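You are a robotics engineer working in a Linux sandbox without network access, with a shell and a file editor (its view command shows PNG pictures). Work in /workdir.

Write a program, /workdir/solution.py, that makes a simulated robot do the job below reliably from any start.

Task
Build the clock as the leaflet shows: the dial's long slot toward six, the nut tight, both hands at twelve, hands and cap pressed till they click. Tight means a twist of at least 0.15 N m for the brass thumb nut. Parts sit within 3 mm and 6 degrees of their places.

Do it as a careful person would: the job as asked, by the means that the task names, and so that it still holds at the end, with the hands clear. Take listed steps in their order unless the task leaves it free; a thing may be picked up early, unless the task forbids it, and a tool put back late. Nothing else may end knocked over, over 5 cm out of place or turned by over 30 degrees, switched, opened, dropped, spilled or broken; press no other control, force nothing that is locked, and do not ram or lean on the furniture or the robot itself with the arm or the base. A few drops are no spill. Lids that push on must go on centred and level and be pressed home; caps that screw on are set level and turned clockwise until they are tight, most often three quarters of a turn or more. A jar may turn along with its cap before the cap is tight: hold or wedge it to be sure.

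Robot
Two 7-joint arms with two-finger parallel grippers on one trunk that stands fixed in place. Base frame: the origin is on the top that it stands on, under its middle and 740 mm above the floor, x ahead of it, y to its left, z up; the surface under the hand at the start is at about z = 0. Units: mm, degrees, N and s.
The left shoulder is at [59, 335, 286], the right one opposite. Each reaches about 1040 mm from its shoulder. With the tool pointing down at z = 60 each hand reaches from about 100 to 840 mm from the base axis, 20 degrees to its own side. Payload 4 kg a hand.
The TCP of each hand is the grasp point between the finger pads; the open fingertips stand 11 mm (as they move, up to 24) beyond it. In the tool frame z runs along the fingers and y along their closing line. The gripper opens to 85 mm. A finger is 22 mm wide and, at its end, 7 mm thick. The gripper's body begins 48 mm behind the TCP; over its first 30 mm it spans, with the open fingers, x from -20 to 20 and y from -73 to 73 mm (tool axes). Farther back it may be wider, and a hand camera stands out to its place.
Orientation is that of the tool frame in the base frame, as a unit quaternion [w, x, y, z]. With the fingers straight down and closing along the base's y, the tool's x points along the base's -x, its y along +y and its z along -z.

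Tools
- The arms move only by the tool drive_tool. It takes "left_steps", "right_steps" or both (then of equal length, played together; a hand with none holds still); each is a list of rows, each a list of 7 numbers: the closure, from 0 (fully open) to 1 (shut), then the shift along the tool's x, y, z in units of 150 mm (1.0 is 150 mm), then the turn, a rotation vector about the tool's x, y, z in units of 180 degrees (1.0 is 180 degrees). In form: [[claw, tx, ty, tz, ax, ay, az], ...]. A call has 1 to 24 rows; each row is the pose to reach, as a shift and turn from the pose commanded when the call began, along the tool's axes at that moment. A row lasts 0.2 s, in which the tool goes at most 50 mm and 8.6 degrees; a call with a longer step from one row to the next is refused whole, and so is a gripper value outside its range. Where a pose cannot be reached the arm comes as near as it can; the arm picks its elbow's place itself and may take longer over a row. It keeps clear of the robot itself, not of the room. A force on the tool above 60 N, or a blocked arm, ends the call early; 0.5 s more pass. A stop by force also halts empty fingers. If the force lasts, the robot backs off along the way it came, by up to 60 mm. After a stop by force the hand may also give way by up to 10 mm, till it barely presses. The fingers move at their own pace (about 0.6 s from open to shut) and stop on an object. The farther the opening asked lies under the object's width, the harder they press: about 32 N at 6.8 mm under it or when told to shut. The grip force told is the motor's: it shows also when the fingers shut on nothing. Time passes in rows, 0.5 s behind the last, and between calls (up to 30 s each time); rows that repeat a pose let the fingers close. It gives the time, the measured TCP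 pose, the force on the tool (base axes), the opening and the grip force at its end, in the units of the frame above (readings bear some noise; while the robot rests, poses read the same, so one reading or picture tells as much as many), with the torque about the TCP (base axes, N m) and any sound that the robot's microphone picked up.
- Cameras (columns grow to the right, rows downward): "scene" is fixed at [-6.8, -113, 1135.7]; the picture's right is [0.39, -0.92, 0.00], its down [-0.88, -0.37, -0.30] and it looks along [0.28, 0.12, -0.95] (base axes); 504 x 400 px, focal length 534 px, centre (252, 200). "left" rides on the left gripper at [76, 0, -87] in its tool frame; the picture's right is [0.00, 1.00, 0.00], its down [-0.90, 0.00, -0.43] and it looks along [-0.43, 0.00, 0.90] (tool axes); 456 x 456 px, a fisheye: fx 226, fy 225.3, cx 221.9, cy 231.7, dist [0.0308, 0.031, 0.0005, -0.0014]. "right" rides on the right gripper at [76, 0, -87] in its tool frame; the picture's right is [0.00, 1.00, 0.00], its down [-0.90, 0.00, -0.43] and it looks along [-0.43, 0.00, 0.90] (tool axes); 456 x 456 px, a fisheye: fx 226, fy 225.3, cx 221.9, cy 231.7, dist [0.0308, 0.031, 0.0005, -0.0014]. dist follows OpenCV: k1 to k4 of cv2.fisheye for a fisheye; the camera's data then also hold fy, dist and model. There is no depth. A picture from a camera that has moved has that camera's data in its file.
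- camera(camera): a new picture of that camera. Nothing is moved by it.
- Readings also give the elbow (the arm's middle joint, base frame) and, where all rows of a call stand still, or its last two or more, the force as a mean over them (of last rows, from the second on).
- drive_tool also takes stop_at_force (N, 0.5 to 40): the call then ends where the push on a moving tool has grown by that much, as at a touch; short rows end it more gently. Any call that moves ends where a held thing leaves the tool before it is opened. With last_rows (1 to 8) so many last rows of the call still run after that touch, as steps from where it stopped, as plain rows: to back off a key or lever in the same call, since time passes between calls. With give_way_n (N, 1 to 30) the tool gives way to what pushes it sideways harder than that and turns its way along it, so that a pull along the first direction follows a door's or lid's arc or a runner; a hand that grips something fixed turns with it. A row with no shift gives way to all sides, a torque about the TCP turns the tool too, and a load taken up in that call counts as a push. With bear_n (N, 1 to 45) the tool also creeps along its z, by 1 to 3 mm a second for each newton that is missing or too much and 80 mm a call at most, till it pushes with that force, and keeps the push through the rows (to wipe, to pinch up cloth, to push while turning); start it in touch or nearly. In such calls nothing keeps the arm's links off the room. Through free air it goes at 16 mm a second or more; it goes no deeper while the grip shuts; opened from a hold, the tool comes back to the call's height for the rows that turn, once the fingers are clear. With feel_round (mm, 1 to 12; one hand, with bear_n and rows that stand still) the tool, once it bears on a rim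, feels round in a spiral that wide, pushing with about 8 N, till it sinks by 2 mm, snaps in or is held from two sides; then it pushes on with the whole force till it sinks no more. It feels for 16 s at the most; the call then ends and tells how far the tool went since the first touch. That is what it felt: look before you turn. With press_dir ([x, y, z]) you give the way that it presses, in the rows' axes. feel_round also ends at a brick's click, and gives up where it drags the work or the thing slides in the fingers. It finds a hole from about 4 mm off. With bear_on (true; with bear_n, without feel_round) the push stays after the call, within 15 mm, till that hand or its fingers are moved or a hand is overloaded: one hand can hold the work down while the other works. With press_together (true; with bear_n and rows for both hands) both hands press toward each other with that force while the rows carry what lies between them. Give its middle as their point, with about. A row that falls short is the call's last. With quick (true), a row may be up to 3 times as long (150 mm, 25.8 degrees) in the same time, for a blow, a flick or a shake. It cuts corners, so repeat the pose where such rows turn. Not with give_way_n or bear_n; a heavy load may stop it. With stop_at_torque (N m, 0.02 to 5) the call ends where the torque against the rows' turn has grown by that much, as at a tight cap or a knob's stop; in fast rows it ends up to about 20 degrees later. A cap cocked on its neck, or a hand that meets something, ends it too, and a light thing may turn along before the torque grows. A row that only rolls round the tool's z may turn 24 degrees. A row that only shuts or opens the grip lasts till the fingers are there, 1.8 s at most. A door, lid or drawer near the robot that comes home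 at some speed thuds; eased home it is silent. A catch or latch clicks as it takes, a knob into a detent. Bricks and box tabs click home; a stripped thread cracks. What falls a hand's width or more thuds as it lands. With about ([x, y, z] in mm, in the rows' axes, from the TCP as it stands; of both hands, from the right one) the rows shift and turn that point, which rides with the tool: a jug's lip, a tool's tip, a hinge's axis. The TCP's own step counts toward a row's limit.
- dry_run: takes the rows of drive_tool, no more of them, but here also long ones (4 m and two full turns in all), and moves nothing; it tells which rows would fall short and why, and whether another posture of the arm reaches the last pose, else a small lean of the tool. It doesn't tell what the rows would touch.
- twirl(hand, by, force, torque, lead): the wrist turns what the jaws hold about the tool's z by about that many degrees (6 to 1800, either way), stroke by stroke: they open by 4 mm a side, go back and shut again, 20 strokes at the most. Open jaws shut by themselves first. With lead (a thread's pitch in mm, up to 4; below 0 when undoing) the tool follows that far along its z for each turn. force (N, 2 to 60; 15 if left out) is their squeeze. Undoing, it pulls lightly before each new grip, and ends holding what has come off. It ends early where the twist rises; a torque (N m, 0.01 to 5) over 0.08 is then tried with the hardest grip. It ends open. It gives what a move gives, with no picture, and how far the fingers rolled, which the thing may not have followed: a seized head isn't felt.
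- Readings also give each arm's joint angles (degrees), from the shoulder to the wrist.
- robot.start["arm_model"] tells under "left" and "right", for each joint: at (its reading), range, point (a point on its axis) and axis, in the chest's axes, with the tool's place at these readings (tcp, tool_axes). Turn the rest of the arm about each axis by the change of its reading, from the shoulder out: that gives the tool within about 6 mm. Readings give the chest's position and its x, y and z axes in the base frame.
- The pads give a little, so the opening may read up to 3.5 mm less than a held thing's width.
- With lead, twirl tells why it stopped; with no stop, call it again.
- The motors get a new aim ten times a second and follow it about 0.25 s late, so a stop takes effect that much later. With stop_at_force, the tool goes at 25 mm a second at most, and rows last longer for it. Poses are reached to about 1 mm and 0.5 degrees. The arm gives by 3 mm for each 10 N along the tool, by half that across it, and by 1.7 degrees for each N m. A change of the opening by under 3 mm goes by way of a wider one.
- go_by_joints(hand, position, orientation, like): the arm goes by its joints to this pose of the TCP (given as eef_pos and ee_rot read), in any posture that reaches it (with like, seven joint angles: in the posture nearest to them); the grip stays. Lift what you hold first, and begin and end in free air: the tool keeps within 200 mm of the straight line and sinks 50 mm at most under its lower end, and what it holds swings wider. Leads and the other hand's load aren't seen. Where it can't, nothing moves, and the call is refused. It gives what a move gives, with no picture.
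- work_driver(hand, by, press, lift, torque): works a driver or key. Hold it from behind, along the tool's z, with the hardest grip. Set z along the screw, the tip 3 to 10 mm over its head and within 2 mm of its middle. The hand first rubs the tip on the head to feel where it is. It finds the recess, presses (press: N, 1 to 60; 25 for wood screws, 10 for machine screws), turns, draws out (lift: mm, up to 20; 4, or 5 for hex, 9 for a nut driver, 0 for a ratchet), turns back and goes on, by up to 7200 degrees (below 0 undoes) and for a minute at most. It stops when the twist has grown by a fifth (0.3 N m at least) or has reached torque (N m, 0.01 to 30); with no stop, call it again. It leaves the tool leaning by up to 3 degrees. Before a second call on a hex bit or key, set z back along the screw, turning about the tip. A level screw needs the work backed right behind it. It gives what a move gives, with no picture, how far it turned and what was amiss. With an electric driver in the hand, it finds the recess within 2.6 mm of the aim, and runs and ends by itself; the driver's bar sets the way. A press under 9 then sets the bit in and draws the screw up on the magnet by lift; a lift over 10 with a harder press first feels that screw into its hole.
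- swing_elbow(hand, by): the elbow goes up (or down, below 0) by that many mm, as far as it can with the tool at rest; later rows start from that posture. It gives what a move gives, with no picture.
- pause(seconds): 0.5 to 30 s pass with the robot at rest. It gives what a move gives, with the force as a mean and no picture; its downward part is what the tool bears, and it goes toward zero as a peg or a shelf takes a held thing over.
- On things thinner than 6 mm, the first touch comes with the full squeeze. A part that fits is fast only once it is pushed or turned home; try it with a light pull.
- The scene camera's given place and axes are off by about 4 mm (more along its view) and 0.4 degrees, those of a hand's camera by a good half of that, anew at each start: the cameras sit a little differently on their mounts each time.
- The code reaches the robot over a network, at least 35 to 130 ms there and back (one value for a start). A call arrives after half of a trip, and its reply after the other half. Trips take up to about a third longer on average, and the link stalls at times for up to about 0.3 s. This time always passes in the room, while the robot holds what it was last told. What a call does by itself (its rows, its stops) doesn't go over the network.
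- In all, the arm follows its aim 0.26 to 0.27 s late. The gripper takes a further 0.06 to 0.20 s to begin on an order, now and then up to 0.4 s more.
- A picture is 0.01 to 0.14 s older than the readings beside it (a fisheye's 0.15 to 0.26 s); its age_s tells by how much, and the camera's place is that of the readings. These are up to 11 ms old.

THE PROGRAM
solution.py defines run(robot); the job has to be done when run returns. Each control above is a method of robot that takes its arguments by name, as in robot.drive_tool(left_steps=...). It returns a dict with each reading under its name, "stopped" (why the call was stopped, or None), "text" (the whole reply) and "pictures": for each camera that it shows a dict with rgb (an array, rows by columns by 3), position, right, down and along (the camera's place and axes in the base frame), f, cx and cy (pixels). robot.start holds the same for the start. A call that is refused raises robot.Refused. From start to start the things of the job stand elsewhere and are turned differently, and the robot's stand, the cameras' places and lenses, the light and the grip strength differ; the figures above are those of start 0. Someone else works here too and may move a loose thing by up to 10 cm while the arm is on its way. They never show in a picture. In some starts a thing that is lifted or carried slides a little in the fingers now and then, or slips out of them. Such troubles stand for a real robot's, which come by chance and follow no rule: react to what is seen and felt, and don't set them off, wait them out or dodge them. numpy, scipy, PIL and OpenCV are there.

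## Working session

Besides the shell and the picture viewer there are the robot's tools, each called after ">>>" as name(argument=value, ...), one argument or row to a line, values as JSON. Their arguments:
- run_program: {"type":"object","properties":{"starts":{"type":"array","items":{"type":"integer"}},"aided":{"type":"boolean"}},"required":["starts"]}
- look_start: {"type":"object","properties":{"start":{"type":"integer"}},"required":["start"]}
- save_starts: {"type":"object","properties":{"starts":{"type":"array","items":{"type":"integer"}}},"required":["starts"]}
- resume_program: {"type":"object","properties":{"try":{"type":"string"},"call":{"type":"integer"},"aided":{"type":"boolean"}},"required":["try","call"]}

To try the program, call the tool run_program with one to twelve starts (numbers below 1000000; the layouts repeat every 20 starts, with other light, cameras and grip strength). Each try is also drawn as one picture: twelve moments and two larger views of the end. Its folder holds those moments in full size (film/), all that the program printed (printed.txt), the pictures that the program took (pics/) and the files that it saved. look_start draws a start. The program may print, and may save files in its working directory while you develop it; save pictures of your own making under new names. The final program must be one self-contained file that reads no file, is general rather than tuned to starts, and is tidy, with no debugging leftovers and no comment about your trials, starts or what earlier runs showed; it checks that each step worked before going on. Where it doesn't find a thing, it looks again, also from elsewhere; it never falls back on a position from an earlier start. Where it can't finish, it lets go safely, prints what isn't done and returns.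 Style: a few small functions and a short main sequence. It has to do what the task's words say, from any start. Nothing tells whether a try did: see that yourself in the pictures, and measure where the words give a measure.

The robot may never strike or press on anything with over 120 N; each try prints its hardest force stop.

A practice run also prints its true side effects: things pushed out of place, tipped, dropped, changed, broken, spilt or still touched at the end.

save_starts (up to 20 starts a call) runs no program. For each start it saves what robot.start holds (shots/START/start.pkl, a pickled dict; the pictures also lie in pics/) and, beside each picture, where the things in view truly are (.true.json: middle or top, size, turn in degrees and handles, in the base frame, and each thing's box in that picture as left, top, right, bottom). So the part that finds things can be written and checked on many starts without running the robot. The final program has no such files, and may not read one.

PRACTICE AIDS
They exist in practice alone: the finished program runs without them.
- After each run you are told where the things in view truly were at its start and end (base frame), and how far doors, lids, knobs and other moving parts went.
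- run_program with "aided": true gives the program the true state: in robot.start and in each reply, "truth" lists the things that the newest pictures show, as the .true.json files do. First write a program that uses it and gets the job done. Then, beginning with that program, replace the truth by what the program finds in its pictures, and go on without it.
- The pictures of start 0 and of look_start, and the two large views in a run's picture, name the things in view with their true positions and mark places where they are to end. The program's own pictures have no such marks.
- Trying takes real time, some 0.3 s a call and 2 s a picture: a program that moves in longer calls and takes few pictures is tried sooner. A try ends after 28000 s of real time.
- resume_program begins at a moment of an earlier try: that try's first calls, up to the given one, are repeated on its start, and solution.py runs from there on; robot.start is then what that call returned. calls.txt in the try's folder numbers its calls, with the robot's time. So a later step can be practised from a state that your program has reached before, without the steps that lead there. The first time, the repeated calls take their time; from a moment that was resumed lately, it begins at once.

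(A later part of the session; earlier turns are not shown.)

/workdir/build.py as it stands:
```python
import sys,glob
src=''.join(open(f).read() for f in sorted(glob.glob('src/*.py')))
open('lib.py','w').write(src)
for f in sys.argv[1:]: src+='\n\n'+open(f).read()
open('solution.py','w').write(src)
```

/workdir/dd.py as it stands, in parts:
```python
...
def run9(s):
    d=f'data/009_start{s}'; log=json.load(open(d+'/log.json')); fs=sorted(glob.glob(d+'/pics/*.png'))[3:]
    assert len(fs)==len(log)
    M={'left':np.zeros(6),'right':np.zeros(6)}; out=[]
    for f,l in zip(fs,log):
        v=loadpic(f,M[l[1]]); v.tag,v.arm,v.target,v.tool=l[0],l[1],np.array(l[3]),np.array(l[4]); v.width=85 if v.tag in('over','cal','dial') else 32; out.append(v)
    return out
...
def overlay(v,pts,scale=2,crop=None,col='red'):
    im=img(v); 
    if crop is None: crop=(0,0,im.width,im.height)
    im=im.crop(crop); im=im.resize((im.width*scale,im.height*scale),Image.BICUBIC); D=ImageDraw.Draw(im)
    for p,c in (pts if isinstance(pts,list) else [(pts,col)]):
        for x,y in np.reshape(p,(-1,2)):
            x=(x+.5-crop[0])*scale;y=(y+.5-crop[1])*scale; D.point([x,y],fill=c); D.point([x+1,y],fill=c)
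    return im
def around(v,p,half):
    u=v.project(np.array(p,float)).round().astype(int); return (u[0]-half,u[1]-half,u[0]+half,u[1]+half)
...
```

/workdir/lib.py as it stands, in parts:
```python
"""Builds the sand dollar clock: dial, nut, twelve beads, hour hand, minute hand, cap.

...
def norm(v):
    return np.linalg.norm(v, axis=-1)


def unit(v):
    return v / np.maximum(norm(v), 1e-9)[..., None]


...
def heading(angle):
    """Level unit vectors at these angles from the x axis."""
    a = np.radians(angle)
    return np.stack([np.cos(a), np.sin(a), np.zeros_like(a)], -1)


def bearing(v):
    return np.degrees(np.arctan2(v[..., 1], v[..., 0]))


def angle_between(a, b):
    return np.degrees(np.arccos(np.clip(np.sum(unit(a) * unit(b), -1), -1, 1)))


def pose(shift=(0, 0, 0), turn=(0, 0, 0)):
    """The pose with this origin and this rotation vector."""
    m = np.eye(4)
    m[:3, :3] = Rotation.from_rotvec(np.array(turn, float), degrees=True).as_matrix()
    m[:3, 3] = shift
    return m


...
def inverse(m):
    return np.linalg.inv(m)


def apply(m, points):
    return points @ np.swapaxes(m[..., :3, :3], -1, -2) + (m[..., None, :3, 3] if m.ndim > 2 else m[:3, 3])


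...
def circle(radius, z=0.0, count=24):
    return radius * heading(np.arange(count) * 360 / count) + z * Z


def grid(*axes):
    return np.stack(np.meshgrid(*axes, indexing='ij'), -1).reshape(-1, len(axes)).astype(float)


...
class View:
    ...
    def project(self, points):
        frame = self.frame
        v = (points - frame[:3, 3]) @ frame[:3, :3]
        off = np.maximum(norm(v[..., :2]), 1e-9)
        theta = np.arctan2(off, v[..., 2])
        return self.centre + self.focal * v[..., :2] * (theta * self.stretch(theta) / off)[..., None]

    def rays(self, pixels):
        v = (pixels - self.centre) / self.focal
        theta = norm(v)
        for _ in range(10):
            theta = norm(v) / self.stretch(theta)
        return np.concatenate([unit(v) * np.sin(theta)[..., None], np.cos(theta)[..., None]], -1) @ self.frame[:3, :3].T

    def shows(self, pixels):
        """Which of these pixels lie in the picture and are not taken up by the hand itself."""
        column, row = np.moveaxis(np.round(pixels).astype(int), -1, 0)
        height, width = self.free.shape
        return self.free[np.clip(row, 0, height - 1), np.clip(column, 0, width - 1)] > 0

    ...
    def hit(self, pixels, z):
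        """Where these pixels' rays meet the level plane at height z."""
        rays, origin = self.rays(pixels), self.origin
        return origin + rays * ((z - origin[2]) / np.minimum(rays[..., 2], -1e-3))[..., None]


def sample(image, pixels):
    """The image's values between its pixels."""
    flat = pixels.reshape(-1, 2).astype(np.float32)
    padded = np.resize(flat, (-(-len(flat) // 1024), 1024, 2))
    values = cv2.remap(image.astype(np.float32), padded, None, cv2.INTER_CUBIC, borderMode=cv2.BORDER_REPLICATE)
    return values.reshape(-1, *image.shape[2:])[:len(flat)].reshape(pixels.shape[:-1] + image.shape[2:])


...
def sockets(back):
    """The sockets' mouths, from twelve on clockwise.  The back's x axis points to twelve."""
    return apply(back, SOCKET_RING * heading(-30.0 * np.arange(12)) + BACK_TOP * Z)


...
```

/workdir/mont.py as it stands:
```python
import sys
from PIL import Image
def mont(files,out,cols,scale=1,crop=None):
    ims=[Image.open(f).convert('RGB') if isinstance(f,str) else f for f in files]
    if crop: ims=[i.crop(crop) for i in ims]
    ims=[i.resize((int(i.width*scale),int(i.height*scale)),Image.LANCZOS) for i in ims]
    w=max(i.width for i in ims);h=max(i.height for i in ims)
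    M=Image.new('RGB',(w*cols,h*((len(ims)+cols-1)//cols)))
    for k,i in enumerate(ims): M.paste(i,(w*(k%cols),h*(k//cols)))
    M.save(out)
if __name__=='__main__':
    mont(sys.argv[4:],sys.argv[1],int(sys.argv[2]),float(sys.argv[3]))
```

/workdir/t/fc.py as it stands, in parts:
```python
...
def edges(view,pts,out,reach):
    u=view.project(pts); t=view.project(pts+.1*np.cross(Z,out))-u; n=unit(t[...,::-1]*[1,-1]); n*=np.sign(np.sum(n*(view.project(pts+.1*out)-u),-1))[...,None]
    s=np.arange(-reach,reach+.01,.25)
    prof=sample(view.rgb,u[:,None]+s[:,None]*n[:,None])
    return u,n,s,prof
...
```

View /workdir/v/a.png

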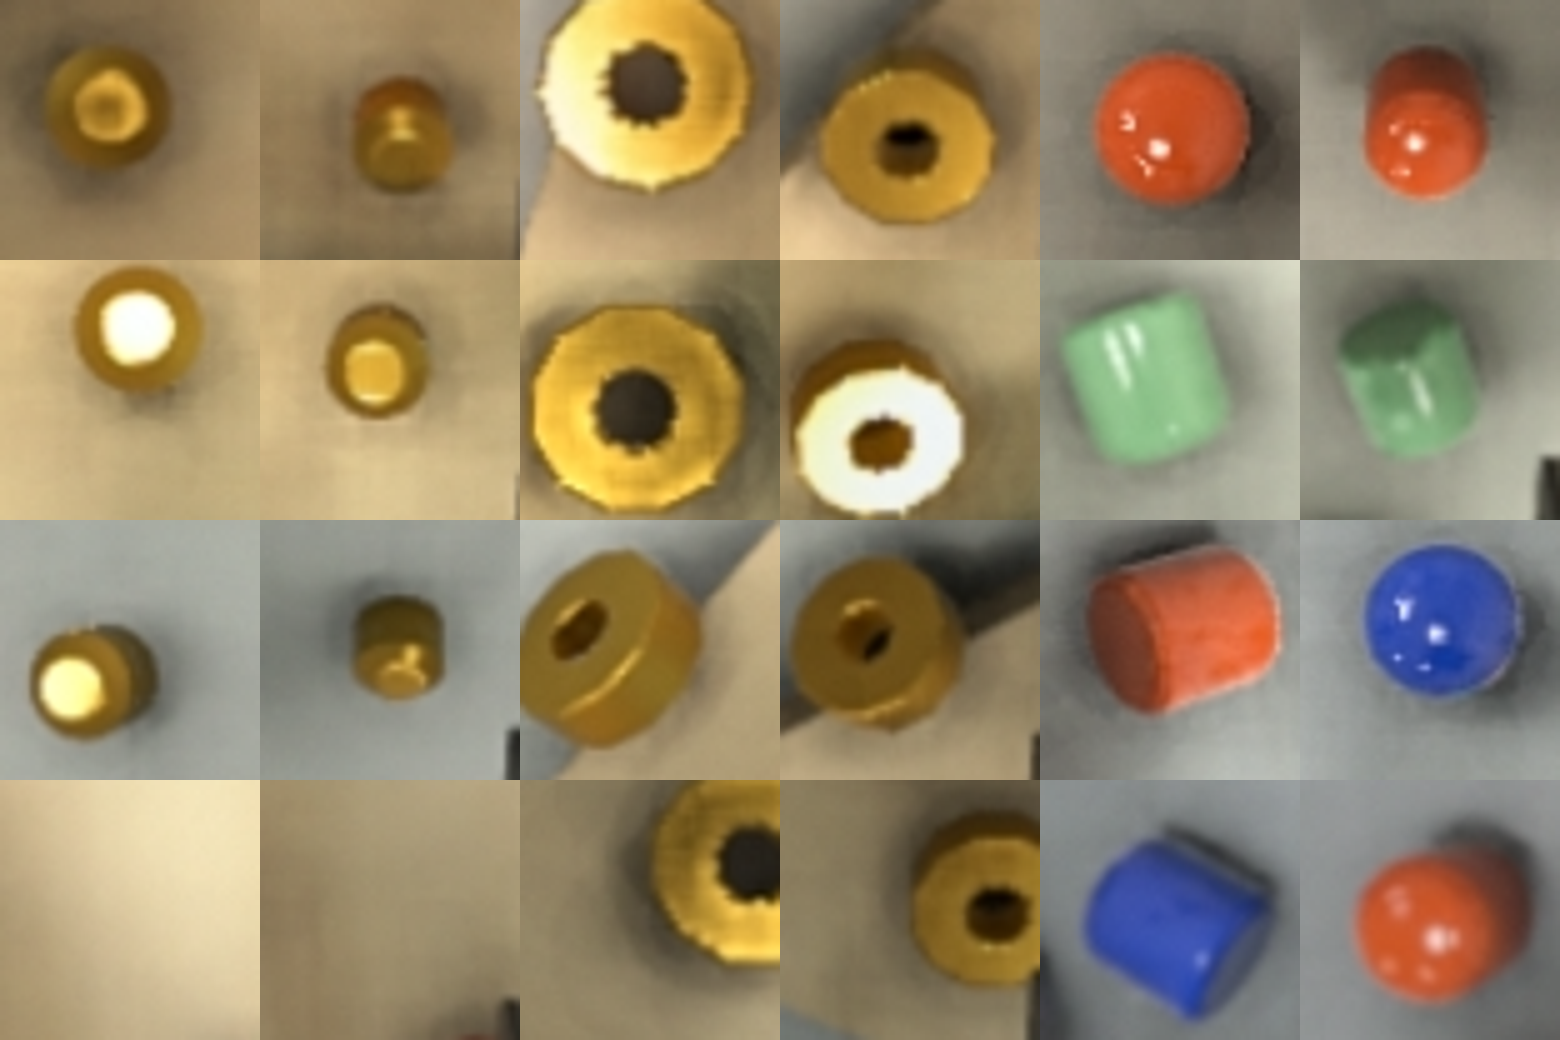

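```bash
cd /workdir && cat > src/d_see.py <<'EOF'


# ---------------------------------------------------------------- fitting outlines to pictures

BRIGHT, RED, BLUE, LOCAL = np.ones(3) / 3, X, Z, np.zeros(3)


def find_edges(view, points, tangents, mix, reach):
    """Near these points of an outline, the pixels where a mix of colours rises most steeply outward.

    The mix LOCAL stands for the difference between the colours outside and inside.
    """
    pixels = view.project(points)
    normals = unit((view.project(points + 0.1 * tangents) - pixels)[:, ::-1] * [-1, 1])
    steps = np.arange(-reach - 1, reach + 1.1, 0.25)
    colours = sample(view.rgb, pixels[:, None] + steps[:, None] * normals[:, None])
    mix = np.where(mix.any(1)[:, None], mix, unit(colours[:, -4:].mean(1) - colours[:, :4].mean(1)))
    slope = ndimage.gaussian_filter1d(np.sum(colours * mix[:, None], -1), 2, order=1)[:, 4:-4]
    peak = slope.argmax(1)
    inside = np.clip(peak, 1, slope.shape[1] - 2)
    a, b, c = (slope[np.arange(len(peak)), inside + k] for k in (-1, 0, 1))
    offset = steps[inside + 4] + 0.125 * (a - c) / np.minimum(a - 2 * b + c, -1e-6)
    shown = view.shows(pixels - 2 * normals) & view.shows(pixels + 2 * normals)
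    return pixels + offset[:, None] * normals, normals, shown & (peak == inside) & (b > 0.6), shown


def fit_pose(views, outline, start, spread, frame=None, reaches=(4, 3, 2, 1.5)):
    """Moves a thing until outline(view, pose), given in the thing's own frame, lies on the pictures' edges.

    `spread` tells how far it may shift and turn along the axes of `frame`; six more numbers let the
    camera's mount change too.  Returns the pose and the share of the outline in view that has an edge.
    """
    frame = start if frame is None else frame
    mount, values = views[0].mount.copy(), np.zeros(len(spread))
    stiffness = np.diag(1 / np.array(spread, float) ** 2)

    def place(trial):
        if len(trial) > 6:
            views[0].mount[:] = mount + trial[6:]
        return frame @ pose(trial[:3], trial[3:6]) @ inverse(frame) @ start

    for reach in reaches:
        now, found, shown = place(values), [], 0
        for view in views:
            points, tangents, mix = outline(view, now)
            pixels, normals, good, seen = find_edges(view, apply(now, points), tangents @ now[:3, :3].T, mix, reach)
            found.append((view, points[good], pixels[good], normals[good]))
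            shown += seen.sum()

        def misses(trial):
            at = place(trial)
            return np.concatenate([np.sum((v.project(apply(at, p)) - u) * n, -1) for v, p, u, n in found])

        for _ in range(4):
            miss = misses(values)
            slope = np.array([(misses(values + step) - miss) * 1e3 for step in np.eye(len(values)) / 1e3])
            weighted = slope / (1 + (4 * miss / reach) ** 2)
            values -= np.linalg.solve(weighted @ slope.T + stiffness, weighted @ miss + stiffness @ values)
    return place(values), np.sum(np.abs(misses(values)) < 0.8) / max(shown, 20)


def rings(centres, radius, mix, count):
    """The outline of level circles."""
    spokes = circle(1, 0, count)
    points = (np.reshape(centres, (-1, 1, 3)) + radius * spokes).reshape(-1, 3)
    return points, np.resize(np.cross(Z, spokes), points.shape), np.resize(mix, points.shape)


def joined(*outlines):
    return [np.vstack(part) for part in zip(*outlines)]


def sight(eye, target):
    """Axes right, down and along of a straight look at a target."""
    along = unit(target - eye)
    right = unit(np.cross(along, [0.6, 0.8, 0.05]))
    return np.array([right, np.cross(along, right), along])


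def silhouette(pieces, view, at, spacing=1.0):
    """The outline of a body made of convex pieces, as this picture shows it at this pose."""
    eye = apply(inverse(at), view.origin)
    axes = sight(eye, pieces[0].mean(0))

    def flat(points):
        v = (points - eye) @ axes.T
        return (100 * v[:, :2] / v[:, 2:]).astype(np.float32)

    loops = [piece[cv2.convexHull(flat(piece), clockwise=True, returnPoints=False)[:, 0]] for piece in pieces]
    outlines = []
    for loop in loops:
        closed = np.vstack([loop, loop[:1]])
        way = np.append(0, np.cumsum(norm(np.diff(flat(closed), axis=0))))
        stops = np.arange(0, way[-1], spacing * 100 / norm(eye))
        points = np.stack([np.interp(stops, way, column) for column in closed.T], -1)
        tangents = unit(np.diff(closed, axis=0))[np.searchsorted(way, stops, 'right') - 1]
        free = np.array([all(cv2.pointPolygonTest(flat(other), tuple(map(float, p)), True) < -0.5
                             for other in loops if other is not loop) for p in flat(points)])
        outlines.append((points[free], tangents[free], np.zeros((free.sum(), 3))))
    return joined(*outlines)
EOF
cat > src/e_parts.py <<'EOF'


# ---------------------------------------------------------------- the small parts

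def shares(rgb):
    """Red, green and blue as shares of their sum."""
    return np.moveaxis((rgb + 5) / (rgb.sum(-1, keepdims=True) + 15), -1, 0)


def is_green(rgb):
    r, g, b = shares(rgb)
    return (g - np.maximum(r, b) > 0.045) & (b - r < 0.08)


def is_blue(rgb):
    r, g, b = shares(rgb)
    return b - np.maximum(r, g) > 0.15


def is_red(rgb):
    r, g, b = shares(rgb)
    return (r - 2 * g + b > 0.1) & (r - b > 0.12)


def is_brass(rgb):
    r, g, b = shares(rgb)
    return (g - b > 0.185) & (r > g - 0.02) & (r - 2 * g + b < 0.03)


def is_black(rgb):
    r, g, b = shares(rgb)
    grey = rgb.mean(-1).astype(np.uint8)
    return (grey < 0.58 * cv2.medianBlur(grey, len(grey) // 10 * 2 + 1)) & (np.abs(r - b) < 0.1)


def lathed(*profile, count=24):
    return np.vstack([circle(radius, z, count) for radius, z in profile])


def pointer(radius, root, shoulder, widest, length):
    """A clock hand: its hub, and its blade along x."""
    edge = np.array([[5, root, 0], [shoulder, widest, 0], [length, 0.1, 0]])
    blade = np.vstack([edge, edge * [1, -1, 1]])
    return [lathed((radius, 0), (radius, 6.5)), np.vstack([blade, blade + 1.2 * Z])]


@dataclass(eq=False)
class Kind:
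    """A kind of part.  Its frame lies in the middle of its foot, with z up along its axis."""
    name: str
    coloured: object
    pieces: list

    def __post_init__(self):
        self.points = np.vstack(self.pieces)
        self.radius, self.height = self.pieces[0][:, 0].max(), self.pieces[0][:, 2].max()
        self.middle = self.height / 2 * Z
        self.has_blade = len(self.pieces) > 1
        self.span = norm(self.points - self.middle).max()

    def outline(self, view, at):
        return silhouette(self.pieces, view, at)


BEAD = [lathed((7.8, 0), (9, 1.2), (9, 13), (8.2, 16), (6, 18.2), (3, 19))]
ORANGE, BLUE_BEAD, GREEN = (Kind(f'{name} bead', test, BEAD) for name, test in
                            (('orange', is_red), ('blue', is_blue), ('green', is_green)))
NUT = Kind('nut', is_brass, [lathed((12.2, 0), (12.2, 9), count=12)])
CAP = Kind('cap', is_brass, [lathed((7, 0), (7, 9), (4, 12))])
HOUR = Kind('hour hand', is_black, pointer(8, 2.7, 35, 4.5, 50))
MINUTE = Kind('minute hand', is_red, pointer(8, 2, 54, 3.5, 72))

BEARINGS = heading(np.arange(0, 360, 10.0))[:, :2]


def attitudes_of(kind):
    """The ways in which a part may lie."""
    if kind.has_blade:
        angles = grid(np.arange(0, 360, 4), np.arange(-30, 31, 10), np.arange(-180, 180, 22.5))
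        return Rotation.from_euler('ZYX', angles, degrees=True).as_matrix()
    angles = grid(np.arange(0, 360, 10), np.arange(0, 91 if kind is NUT else 181, 10))
    return Rotation.from_euler('ZY', angles, degrees=True).as_matrix()


def blob(kind, view, near):
    """Rays to the outline of the patch in a part's colour that lies nearest to a point, or None."""
    ticks = np.arange(-kind.span - 30, kind.span + 30, 0.5)
    points = (near + grid(ticks, ticks) @ sight(view.origin, near)[:2]).reshape(len(ticks), len(ticks), 3)
    pixels = view.project(points)
    mask = kind.coloured(sample(view.rgb, pixels).clip(0, 255)) & view.shows(pixels)
    mask = cv2.morphologyEx(mask.astype(np.uint8), cv2.MORPH_OPEN, np.ones((2, 2), np.uint8))
    found = []
    for contour in cv2.findContours(mask, cv2.RETR_EXTERNAL, cv2.CHAIN_APPROX_NONE)[0]:
        area = cv2.contourArea(cv2.convexHull(contour)) / 4
        if 0.5 < area / (kind.span * kind.radius * 3) < 2.6:
            found.append(points[contour[:, 0, 1], contour[:, 0, 0]])
    best = min(found, key=lambda rim: norm(rim.mean(0) - near), default=None)
    return None if best is None else unit(best - view.origin)


def meeting_point(origins, rays, height):
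    """The point nearest to some rays; where they leave it open, it lies at this height."""
    across = np.eye(3) - rays[:, :, None] * rays[:, None]
    pull = 0.002 * np.outer(Z, Z)
    return np.linalg.solve(across.sum(0) + pull, np.einsum('nij,nj->i', across, origins) + pull @ Z * height)


def guess_poses(kind, views, near):
    """Poses of a part, and how badly each matches the extent of its patches in the pictures."""
    rims = [(view.origin, rim) for view in views for rim in [blob(kind, view, near)] if rim is not None]
    if not rims:
        return np.zeros((0, 4, 4)), np.zeros(0)
    centre = meeting_point(np.array([eye for eye, _ in rims]), unit(np.array([rim.mean(0) for _, rim in rims])), near[2])
    turns = attitudes_of(kind)
    pivot = (kind.points.max(0) + kind.points.min(0)) / 2
    bodies = centre + (kind.points - pivot) @ np.swapaxes(turns, 1, 2)
    misses, effects = [], []
    for eye, rim in rims:
        axes, distance = sight(eye, centre), norm(centre - eye)
        seen, expected = (distance * (v[..., :2] / v[..., 2:]).astype(np.float32) @ BEARINGS.T.astype(np.float32)
                          for v in (rim @ axes.T, (bodies - eye) @ axes.T))
        misses.append(seen.max(0) - expected.max(1))
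        effects.append(np.column_stack([BEARINGS @ axes[:2], np.ones(len(BEARINGS))]))
    misses, effects = np.hstack(misses), np.vstack(effects)
    changes = misses @ effects @ inverse(effects.T @ effects + np.diag([0, 0, 0.02, 10]))
    poses = np.tile(np.eye(4), (len(turns), 1, 1))
    poses[:, :3, :3], poses[:, :3, 3] = turns, centre + changes[:, :3] - turns @ pivot
    return poses, np.abs(misses - changes @ effects.T).mean(1)


def tilt_of(poses):
    return angle_between(poses[..., :3, 2], Z)


def measure(kind, views, near):
    """A loose part's pose from close pictures, and how well it fits."""
    poses, misfit = guess_poses(kind, views, near)
    best, best_score = None, 0
    for low, high in ((0, 1), (1, 60), (60, 125), (125, 181)):
        among = np.flatnonzero((tilt_of(poses) >= low) & (tilt_of(poses) < high))
        if len(among) and misfit[among].min() < misfit.min() + 0.5:
            i = among[misfit[among].argmin()]
            tipping = 0.01 if high == 1 else 10
            at, share = fit_pose(views, kind.outline, poses[i], (3, 3, 3, tipping, tipping, 10),
                                 poses[i] @ pose(kind.middle), (2.5, 2, 1.5, 1.5))
            score = share - 0.3 * misfit[i] + (0.08 if high == 1 else -0.1 if tilt_of(at) > 125 else 0)
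            DEBUG.append((high, round(float(tilt_of(at))), round(share, 2), round(misfit[i], 2)))  # DEBUG
            if score > best_score:
                best, best_score = at, score
    return best, best_score
DEBUG = []  # DEBUG
EOF
cat > src/f_back.py <<'EOF'


# ---------------------------------------------------------------- the back and the dial

BACK_TOP, BACK_RADIUS, HUB_TOP = 22.0, 124.0, 34.0
SOCKET_RING, SOCKET_RADIUS, SOCKET_FLOOR = 100.0, 9.45, 15.7
SOCKETS = SOCKET_RING * heading(-30.0 * np.arange(12))
FLAT = (10, 10, 0.01, 0.001, 0.001, 10)


def level(x, y, yaw, z=0.0):
    return pose((x, y, z), yaw * Z)


def plan_view(view, centre, half, step):
    """Points of a level square grid, their colours in the picture, and which of them it shows."""
    ticks = np.arange(-half, half + step / 2, step)
    points = centre + grid(ticks, ticks, [0]).reshape(len(ticks), len(ticks), 3)
    pixels = view.project(points)
    return points, sample(view.rgb, pixels).clip(0, 255), view.shows(pixels)


def warmth(rgb):
    """About 0 for the table, 0.13 for pine, 0.27 for oak and 0.4 for brass."""
    r, _, b = shares(rgb)
    return r - b


def ring_mean(values, shown, step, inner, outer):
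    """Around each cell, the mean of the shown values between two radii."""
    ticks = np.arange(-np.ceil(outer / step), np.ceil(outer / step) + 1) * step
    radius = np.hypot(*np.meshgrid(ticks, ticks))
    kernel = ((radius >= inner) & (radius <= outer)).astype(np.float32)
    total, count = (cv2.filter2D(v.astype(np.float32), -1, kernel / kernel.sum(), borderType=cv2.BORDER_CONSTANT)
                    for v in (values * shown, shown))
    return total / np.maximum(count, 0.45)


def back_outline(view, at, filled=()):
    """The back's rim and sockets.  Its x axis points to twelve; `filled` lists the hours that have a bead."""
    empty = np.setdiff1d(np.arange(12), filled)
    beads = [silhouette([BEAD[0][48:] + SOCKETS[hour] + SOCKET_FLOOR * Z], view, at, 3) for hour in filled]
    return joined(rings(BACK_TOP * Z, BACK_RADIUS, BLUE, 90),
                  rings(SOCKETS[empty] + BACK_TOP * Z, SOCKET_RADIUS, BRIGHT, 16), *beads)


def spot_back(view):
    """The rough pose of the oak back, up to a turn of whole hours; None if the picture lacks it."""
    points, rgb, shown = plan_view(view, view.origin * [1, 1, 0] + BACK_TOP * Z, 380, 2.5)
    oak = np.clip(warmth(rgb) / 0.22, 0, 1) * ~is_red(rgb)
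    score = ring_mean(oak, shown, 2.5, 100, 122) - ring_mean(oak, shown, 2.5, 127, 140)
    score += np.minimum(score, 0.5) + ring_mean(oak, shown, 2.5, 80, 122) - 1
    centre = points[np.unravel_index(score.argmax(), score.shape)]
    if score.max() < 0.4:
        return None
    turns = np.arange(0, 360, 1.5)
    pixels = view.project(centre + SOCKET_RING * heading(turns)[:, None] + circle(5, 0, 6))
    colour = np.log(sample(view.rgb, pixels).clip(0) + 20).mean(1)
    shown = view.shows(pixels).all(1)
    dark = norm(colour - np.percentile(colour[shown], [70, 50, 50], axis=0).diagonal())
    wave = np.sum((dark - dark[shown].mean()) * shown * np.exp(12j * np.radians(turns)))
    return level(*centre[:2], np.degrees(np.angle(wave)) / 12)


def turned_to_twelve(views, back):
    """The back's pose turned by whole hours so that its x axis points to the brass hanger."""
    patch = grid(np.arange(128, 148, 3), np.arange(-10, 11, 4), [1])
    options = [back @ level(0, 0, 30 * hour) for hour in range(12)]
    brass = np.zeros(12)
    for view in views:
        pixels = view.project(apply(np.array(options), patch))
        shown = view.shows(pixels) & (norm(view.hit(pixels, BACK_TOP)[..., :2] - back[:2, 3]) > BACK_RADIUS + 3)
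        brass += np.sum(is_brass(sample(view.rgb, pixels).clip(0)) & shown, 1) / np.maximum(shown.sum(1), 10)
    order = np.argsort(brass)
    return options[order[-1]], (brass[order[-1]] - brass[order[-2]]) / len(views)


def calibrate(views, back):
    """Corrects the mount of the camera that took these pictures of the back."""
    return fit_pose(views, back_outline, back, (*FLAT, 3, 3, 3, 0.25, 0.25, 0.1), reaches=(8, 6, 4, 2, 1.5))
EOF
python3 build.py && cat >> dd.py <<'EOF'
def cal9(s):
    V=run9(s); out={}
    for arm in('left','right'):
        C=[v for v in V if v.arm==arm and v.tag=='cal']; B=[spot_back(v) for v in C]
        C=[v for v,b in zip(C,B) if b is not None and norm(b[:2,3]-B[-1][:2,3])<15]
        b,q=calibrate(C,B[-1]); b,m=turned_to_twelve(C,b); out[arm]=(b,q,m)
    return V,out
KINDS=dict(orange=ORANGE,blue=BLUE_BEAD,green=GREEN,nut=NUT,cap=CAP,hour=HOUR,minute=MINUTE)
def showfit(v,k,at,half=26,scale=4,near=None):
    if at is None: return overlay(v,[],scale,around(v,near,half))
    return overlay(v,[(v.project(apply(at,k.outline(v,at)[0])),'cyan')],scale,around(v,apply(at,(k.points.max(0)+k.points.min(0))/2),half))
EOF
cat > t/tp.py <<'EOF'
import sys,time; sys.path.insert(0,'.')
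from dd import *
import lib
o=[];o2=[]
for s in (0,6,8,15,17,18):
    V,c=cal9(s); print(s,[(b[:2,3],bearing(b[:3,0]).round(1),round(q,2),round(m,2)) for b,q,m in c.values()])
    G={}
    for v in V:
        if v.tag in KINDS: G.setdefault((v.tag,tuple(v.target)),[]).append(v)
    for (tag,t),vs in G.items():
        k=KINDS[tag]; lib.DEBUG.clear(); t0=time.time(); at,sc=measure(k,vs,np.array(t))
        print('  ',tag,len(vs),np.array(t).round(),None if at is None else (apply(at,k.middle).round(1).tolist(),round(float(tilt_of(at))),round(sc,2)),[tuple(float(x) for x in d) for d in lib.DEBUG])
        if k.has_blade: o2+=[showfit(v,k,at,70,2,t) for v in vs[-1:]]
        else: o+=[showfit(vs[-1],k,at,24,3,t)]
mont(o,'v/a.png',10); mont(o2,'v/b.png',6)
EOF
time python3 t/tp.py
```

```text
0 [(array([253.93, -73.16]), np.float64(-8.4), np.float64(0.97), np.float64(0.8)), (array([252.96, -73.01]), np.float64(-8.1), np.float64(0.93), np.float64(0.8))]
   orange 2 [374. 392.  10.] ([374.7, 392.0, 8.5], 0, np.float64(0.84)) [(1.0, 0.0, 0.85, 0.33), (60.0, 4.0, 0.91, 0.36), (125.0, 68.0, 0.72, 0.58), (181.0, 176.0, 0.92, 0.3)]
   blue 2 [445. 139.  19.] ([446.4, 138.2, 21.3], 13, np.float64(0.52)) [(1.0, 0.0, 0.5, 0.78), (60.0, 13.0, 0.66, 0.47), (125.0, 82.0, 0.52, 0.62), (181.0, 167.0, 0.67, 0.46)]
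   blue 2 [387. 271.  19.] ([387.7, 270.2, 18.1], 91, np.float64(0.56)) [(1.0, 0.0, 0.5, 0.73), (60.0, 15.0, 0.61, 0.37), (125.0, 91.0, 0.76, 0.65), (181.0, 164.0, 0.66, 0.37)]
   blue 2 [193. 288.  10.] ([193.5, 286.9, 10.8], 0, np.float64(0.61)) [(1.0, 0.0, 0.71, 0.59), (60.0, 12.0, 0.71, 0.38), (125.0, 113.0, 0.67, 0.84), (181.0, 165.0, 0.62, 0.44)]
   green 2 [247. 332.  10.] ([247.5, 331.4, 10.2], 0, np.float64(0.92)) [(1.0, 0.0, 0.9, 0.2), (60.0, 7.0, 0.93, 0.27), (125.0, 97.0, 0.71, 0.55), (181.0, 173.0, 0.91, 0.28)]
   green 2 [288. 391.  10.] ([288.1, 390.3, 9.4], 0, np.float64(0.93)) [(1.0, 0.0, 0.93, 0.28), (60.0, 3.0, 0.91, 0.3), (125.0, 97.0, 0.71, 0.54), (181.0, 178.0, 0.92, 0.24)]
   cap 2 [ 343. -322.   10.] ([344.9, -321.9, 16.1], 0, np.float64(1.02)) [(1.0, 0.0, 1.0, 0.21), (60.0, 5.0, 0.95, 0.22), (125.0, 117.0, 0.66, 0.34), (181.0, 177.0, 0.99, 0.21)]
   minute 2 [ 298. -285.   10.] None []
   hour 2 [ 373. -557.   10.] ([375.6, -555.5, 2.5], 7, np.float64(0.68)) [(60.0, 7.0, 0.76, 0.28), (125.0, 120.0, 0.41, 0.48), (181.0, 160.0, 0.63, 0.24)]
   nut 2 [ 428. -253.   10.] ([428.8, -252.7, 18.7], 61, np.float64(0.29)) [(1.0, 0.0, 0.52, 1.09), (60.0, 61.0, 0.58, 0.97), (125.0, 70.0, 0.48, 1.15)]
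6 [(array([ 232.39, -106.25]), np.float64(-0.2), np.float64(0.97), np.float64(0.76)), (array([ 233.51, -106.6 ]), np.float64(-0.1), np.float64(0.96), np.float64(0.81))]
   orange 2 [ 97. 171.  10.] ([97.3, 171.1, 10.2], 0, np.float64(0.94)) [(1.0, 0.0, 0.93, 0.24), (60.0, 1.0, 0.93, 0.28), (125.0, 76.0, 0.67, 0.53), (181.0, 178.0, 0.9, 0.22)]
   blue 2 [310.  25.  10.] ([309.9, 26.0, 11.2], 0, np.float64(0.87)) [(1.0, 0.0, 0.93, 0.47), (60.0, 2.0, 0.95, 0.26), (125.0, 78.0, 0.67, 0.55), (181.0, 178.0, 0.92, 0.28)]
   blue 2 [125. 127.  10.] ([125.3, 127.2, 10.7], 0, np.float64(0.8)) [(1.0, 0.0, 0.8, 0.28), (60.0, 2.0, 0.85, 0.21), (125.0, 81.0, 0.54, 0.6), (181.0, 177.0, 0.84, 0.23)]
   blue 2 [  93. -144.   10.] ([93.6, -143.6, 10.3], 0, np.float64(0.67)) [(1.0, 0.0, 0.86, 0.89), (60.0, 29.0, 0.33, 0.46), (125.0, 82.0, 0.41, 0.65), (181.0, 155.0, 0.41, 0.47)]
   green 2 [-27. 224.  10.] ([-27.1, 223.2, 10.0], 0, np.float64(0.8)) [(1.0, 0.0, 0.77, 0.16), (60.0, 3.0, 0.79, 0.24), (125.0, 89.0, 0.69, 0.6), (181.0, 176.0, 0.88, 0.16)]
   green 2 [396. 152.  10.] ([396.1, 152.3, 13.9], 0, np.float64(0.92)) [(1.0, 0.0, 0.93, 0.28), (60.0, 6.0, 0.93, 0.25), (125.0, 85.0, 0.63, 0.54), (181.0, 174.0, 0.93, 0.24)]
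   cap 2 [ 198. -366.   10.] ([203.6, -364.6, 17.7], 0, np.float64(1.04)) [(1.0, 0.0, 1.0, 0.14), (60.0, 6.0, 1.0, 0.18), (125.0, 90.0, 0.83, 0.25), (181.0, 176.0, 1.0, 0.14)]
   minute 2 [ 234. -311.   10.] ([237.0, -310.7, 10.1], 167, np.float64(0.56)) [(1.0, 0.0, 0.49, 0.18), (60.0, 7.0, 0.49, 0.11), (125.0, 57.0, 0.42, 0.59), (181.0, 167.0, 0.71, 0.15)]
   hour 2 [ 121. -553.   10.] None []
   nut 2 [ 369. -289.   10.] ([370.5, -287.8, 12.7], 49, np.float64(0.71)) [(1.0, 0.0, 0.54, 0.37), (60.0, 49.0, 0.79, 0.27)]
8 [(array([ 249.32, -143.15]), np.float64(-3.0), np.float64(0.98), np.float64(0.82)), (array([ 248.39, -143.8 ]), np.float64(-3.3), np.float64(0.93), np.float64(0.84))]
   orange 2 [239. 284.   9.] ([240.5, 284.3, 7.3], 90, np.float64(0.91)) [(1.0, 0.0, 0.4, 0.63), (60.0, 86.0, 0.99, 0.39), (125.0, 90.0, 0.99, 0.26), (181.0, 118.0, 0.74, 0.39)]
   blue 1 [406. 249.   9.] ([406.9, 249.9, 8.5], 94, np.float64(0.8)) [(1.0, 0.0, 0.58, 0.83), (60.0, 69.0, 0.76, 0.53), (125.0, 94.0, 0.91, 0.38), (181.0, 127.0, 0.77, 0.49)]
   blue 2 [202.  21.   9.] ([202.3, 20.4, 8.0], 89, np.float64(0.51)) [(60.0, 55.0, 0.64, 0.47), (125.0, 89.0, 0.62, 0.37), (181.0, 116.0, 0.68, 0.61)]
   green 2 [270.  20.   9.] ([270.5, 19.8, 8.7], 88, np.float64(0.82)) [(60.0, 77.0, 0.77, 0.39), (125.0, 88.0, 0.89, 0.24), (181.0, 109.0, 0.7, 0.53)]
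   green 1 [155. 289.  10.] ([155.3, 288.7, 9.9], 0, np.float64(0.8)) [(1.0, 0.0, 0.77, 0.18), (60.0, 10.0, 0.72, 0.21), (125.0, 72.0, 0.75, 0.21), (181.0, 174.0, 0.7, 0.18)]
   green 2 [106.  17.  10.] ([106.5, 16.8, 10.3], 0, np.float64(0.83)) [(1.0, 0.0, 0.84, 0.29), (60.0, 1.0, 0.81, 0.31), (125.0, 92.0, 0.68, 0.66), (181.0, 179.0, 0.82, 0.26)]
   cap 1 [ 142. -387.   10.] ([142.4, -390.0, 15.0], 0, np.float64(1.05)) [(1.0, 0.0, 1.0, 0.12), (60.0, 2.0, 1.0, 0.12), (125.0, 74.0, 0.94, 0.2), (181.0, 176.0, 1.0, 0.12)]
   minute 2 [ 181. -353.   10.] None []
   hour 2 [ 183. -586.   10.] None []
   nut 2 [ 307. -349.   10.] ([307.0, -354.9, 14.6], 0, np.float64(0.62)) [(1.0, 0.0, 0.65, 0.36), (60.0, 49.0, 0.68, 0.28), (125.0, 59.0, 0.67, 0.67)]
15 [(array([ 307.26, -204.49]), np.float64(-0.2), np.float64(0.92), np.float64(0.86)), (array([ 306.36, -204.96]), np.float64(0.1), np.float64(0.97), np.float64(0.81))]
   orange 1 [513. -40.   9.] ([513.5, -40.8, 8.2], 44, np.float64(0.83)) [(60.0, 44.0, 0.9, 0.24), (125.0, 92.0, 0.88, 0.21), (181.0, 117.0, 0.8, 0.46)]
   blue 2 [190.  54.  10.] ([189.7, 53.8, 9.2], 0, np.float64(0.91)) [(1.0, 0.0, 0.94, 0.36), (60.0, 3.0, 0.97, 0.25), (125.0, 75.0, 0.72, 0.58), (181.0, 178.0, 0.92, 0.28)]
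   blue 2 [463. -73.  10.] ([463.4, -73.5, 10.5], 2, np.float64(0.88)) [(1.0, 0.0, 0.92, 0.47), (60.0, 2.0, 0.96, 0.26), (125.0, 92.0, 0.61, 0.59), (181.0, 179.0, 0.96, 0.27)]
   blue 2 [212. 197.  10.] ([211.6, 197.3, 9.5], 1, np.float64(0.91)) [(1.0, 0.0, 0.93, 0.34), (60.0, 1.0, 0.97, 0.2), (125.0, 88.0, 0.47, 0.63), (181.0, 177.0, 0.96, 0.22)]
   green 2 [352. 165.  10.] ([352.6, 164.8, 9.8], 0, np.float64(0.88)) [(1.0, 0.0, 0.89, 0.3), (60.0, 5.0, 0.95, 0.36), (125.0, 78.0, 0.63, 0.62), (181.0, 176.0, 0.98, 0.24)]
   green 2 [ 139. -259.   10.] ([139.3, -258.3, 10.1], 0, np.float64(0.95)) [(1.0, 0.0, 0.91, 0.13), (60.0, 4.0, 0.94, 0.24), (125.0, 85.0, 0.56, 0.5), (181.0, 177.0, 0.91, 0.12)]
   cap 2 [ 130. -460.   10.] ([124.7, -458.7, 6.2], 0, np.float64(0.94)) [(1.0, 0.0, 0.97, 0.38), (60.0, 28.0, 0.79, 0.33), (125.0, 95.0, 0.75, 0.41), (181.0, 152.0, 0.82, 0.34)]
   minute 2 [ 209. -463.   10.] None []
   hour 2 [ 292. -641.   10.] None []
   nut 2 [ 400. -393.   10.] ([399.2, -389.8, 10.4], 54, np.float64(0.86)) [(1.0, 0.0, 0.66, 0.41), (60.0, 54.0, 0.93, 0.23), (125.0, 54.0, 0.88, 0.72)]
17 [(array([ 372.45, -146.89]), np.float64(175.9), np.float64(0.99), np.float64(0.47)), (array([ 372.24, -148.15]), np.float64(175.7), np.float64(0.97), np.float64(0.55))]
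   green 2 [227.  24.   9.] ([227.5, 24.1, 9.2], 93, np.float64(0.82)) [(1.0, 0.0, 0.48, 0.72), (60.0, 43.0, 0.77, 0.38), (125.0, 93.0, 0.89, 0.22), (181.0, 112.0, 0.68, 0.47)]
   orange 2 [193. 198.  10.] ([193.4, 198.7, 11.9], 0, np.float64(0.98)) [(1.0, 0.0, 0.95, 0.16), (60.0, 3.0, 0.93, 0.17), (125.0, 84.0, 0.48, 0.6), (181.0, 176.0, 0.96, 0.17)]
   blue 2 [445.  89.  19.] ([445.0, 90.0, 18.0], 17, np.float64(0.49)) [(1.0, 0.0, 0.48, 0.84), (60.0, 17.0, 0.63, 0.46), (125.0, 67.0, 0.45, 0.68), (181.0, 161.0, 0.64, 0.44)]
   blue 2 [431. 285.  10.] ([431.4, 285.7, 9.9], 3, np.float64(0.9)) [(1.0, 0.0, 0.98, 0.54), (60.0, 3.0, 0.98, 0.26), (125.0, 128.0, 0.64, 0.58), (181.0, 178.0, 0.96, 0.27)]
   green 2 [188. 147.  10.] ([187.5, 147.0, 10.4], 0, np.float64(0.75)) [(1.0, 0.0, 0.77, 0.36), (60.0, 4.0, 0.8, 0.32), (125.0, 92.0, 0.57, 0.6), (181.0, 175.0, 0.83, 0.29)]
   green 2 [187.   8.  10.] ([187.7, 8.5, 9.4], 0, np.float64(0.92)) [(1.0, 0.0, 0.92, 0.26), (60.0, 5.0, 0.89, 0.31), (125.0, 64.0, 0.74, 0.51), (181.0, 177.0, 0.93, 0.22)]
   cap 2 [ 301. -448.   10.] ([302.7, -443.0, 18.9], 0, np.float64(0.93)) [(1.0, 0.0, 0.93, 0.26), (60.0, 5.0, 0.92, 0.27), (125.0, 78.0, 0.72, 0.32), (181.0, 177.0, 0.91, 0.26)]
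   minute 2 [ 191. -363.   10.] None []
   hour 2 [ 189. -543.   10.] ([187.0, -539.5, 1.9], 23, np.float64(0.52)) [(1.0, 0.0, 0.57, 0.63), (60.0, 23.0, 0.6, 0.25), (125.0, 133.0, 0.59, 0.31), (181.0, 153.0, 0.6, 0.3)]
   nut 2 [ 458. -357.   10.] ([453.2, -356.0, 8.6], 0, np.float64(0.6)) [(1.0, 0.0, 0.58, 0.2), (60.0, 37.0, 0.56, 0.17)]
18 [(array([351.18, -29.52]), np.float64(0.1), np.float64(0.98), np.float64(0.82)), (array([351.96, -30.18]), np.float64(0.2), np.float64(0.96), np.float64(0.83))]
   blue 1 [512. 209.   9.] ([512.3, 209.0, 9.2], 88, np.float64(0.82)) [(60.0, 64.0, 0.86, 0.34), (125.0, 88.0, 0.88, 0.2), (181.0, 126.0, 0.62, 0.49)]
   orange 2 [211. 333.  10.] ([211.7, 333.7, 11.0], 0, np.float64(0.84)) [(1.0, 0.0, 0.83, 0.24), (60.0, 1.0, 0.86, 0.28), (125.0, 102.0, 0.65, 0.54), (181.0, 179.0, 0.8, 0.21)]
   blue 1 [148. 344.  10.] ([147.7, 344.9, 8.8], 0, np.float64(0.92)) [(1.0, 0.0, 0.92, 0.25), (60.0, 6.0, 0.85, 0.21), (125.0, 89.0, 0.82, 0.25), (181.0, 171.0, 0.68, 0.26)]
   blue 2 [438. 125.  10.] ([438.5, 125.8, 10.5], 0, np.float64(0.85)) [(1.0, 0.0, 0.88, 0.37), (60.0, 4.0, 0.87, 0.29), (125.0, 68.0, 0.7, 0.55), (181.0, 176.0, 0.83, 0.31)]
   green 2 [482. 137.  10.] ([482.9, 138.1, 12.0], 0, np.float64(0.85)) [(1.0, 0.0, 0.85, 0.27), (60.0, 5.0, 0.86, 0.27), (125.0, 92.0, 0.54, 0.52), (181.0, 176.0, 0.87, 0.24)]
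   green 2 [329. 255.  19.] ([329.3, 255.2, 19.6], 0, np.float64(0.78)) [(1.0, 0.0, 0.79, 0.3), (60.0, 4.0, 0.78, 0.22), (125.0, 87.0, 0.73, 0.46), (181.0, 176.0, 0.77, 0.24)]
   cap 2 [ 281. -224.   10.] ([277.2, -255.5, 18.6], 0, np.float64(1.02)) [(1.0, 0.0, 1.0, 0.18), (60.0, 2.0, 1.0, 0.2), (125.0, 98.0, 0.77, 0.31), (181.0, 178.0, 1.0, 0.2)]
   minute 2 [ 197. -105.   10.] None []
   hour 2 [ 189. -409.   10.] None [(60.0, 30.0, 0.5, 1.85), (125.0, 63.0, 0.36, 2.16), (181.0, 148.0, 0.25, 1.79)]
   nut 2 [ 401. -202.   10.] ([391.2, -212.3, 15.1], 0, np.float64(0.61)) [(1.0, 0.0, 0.62, 0.3), (60.0, 13.0, 0.65, 0.23)]
real	0m21.294s
user	0m21.060s
sys	0m1.158s
```

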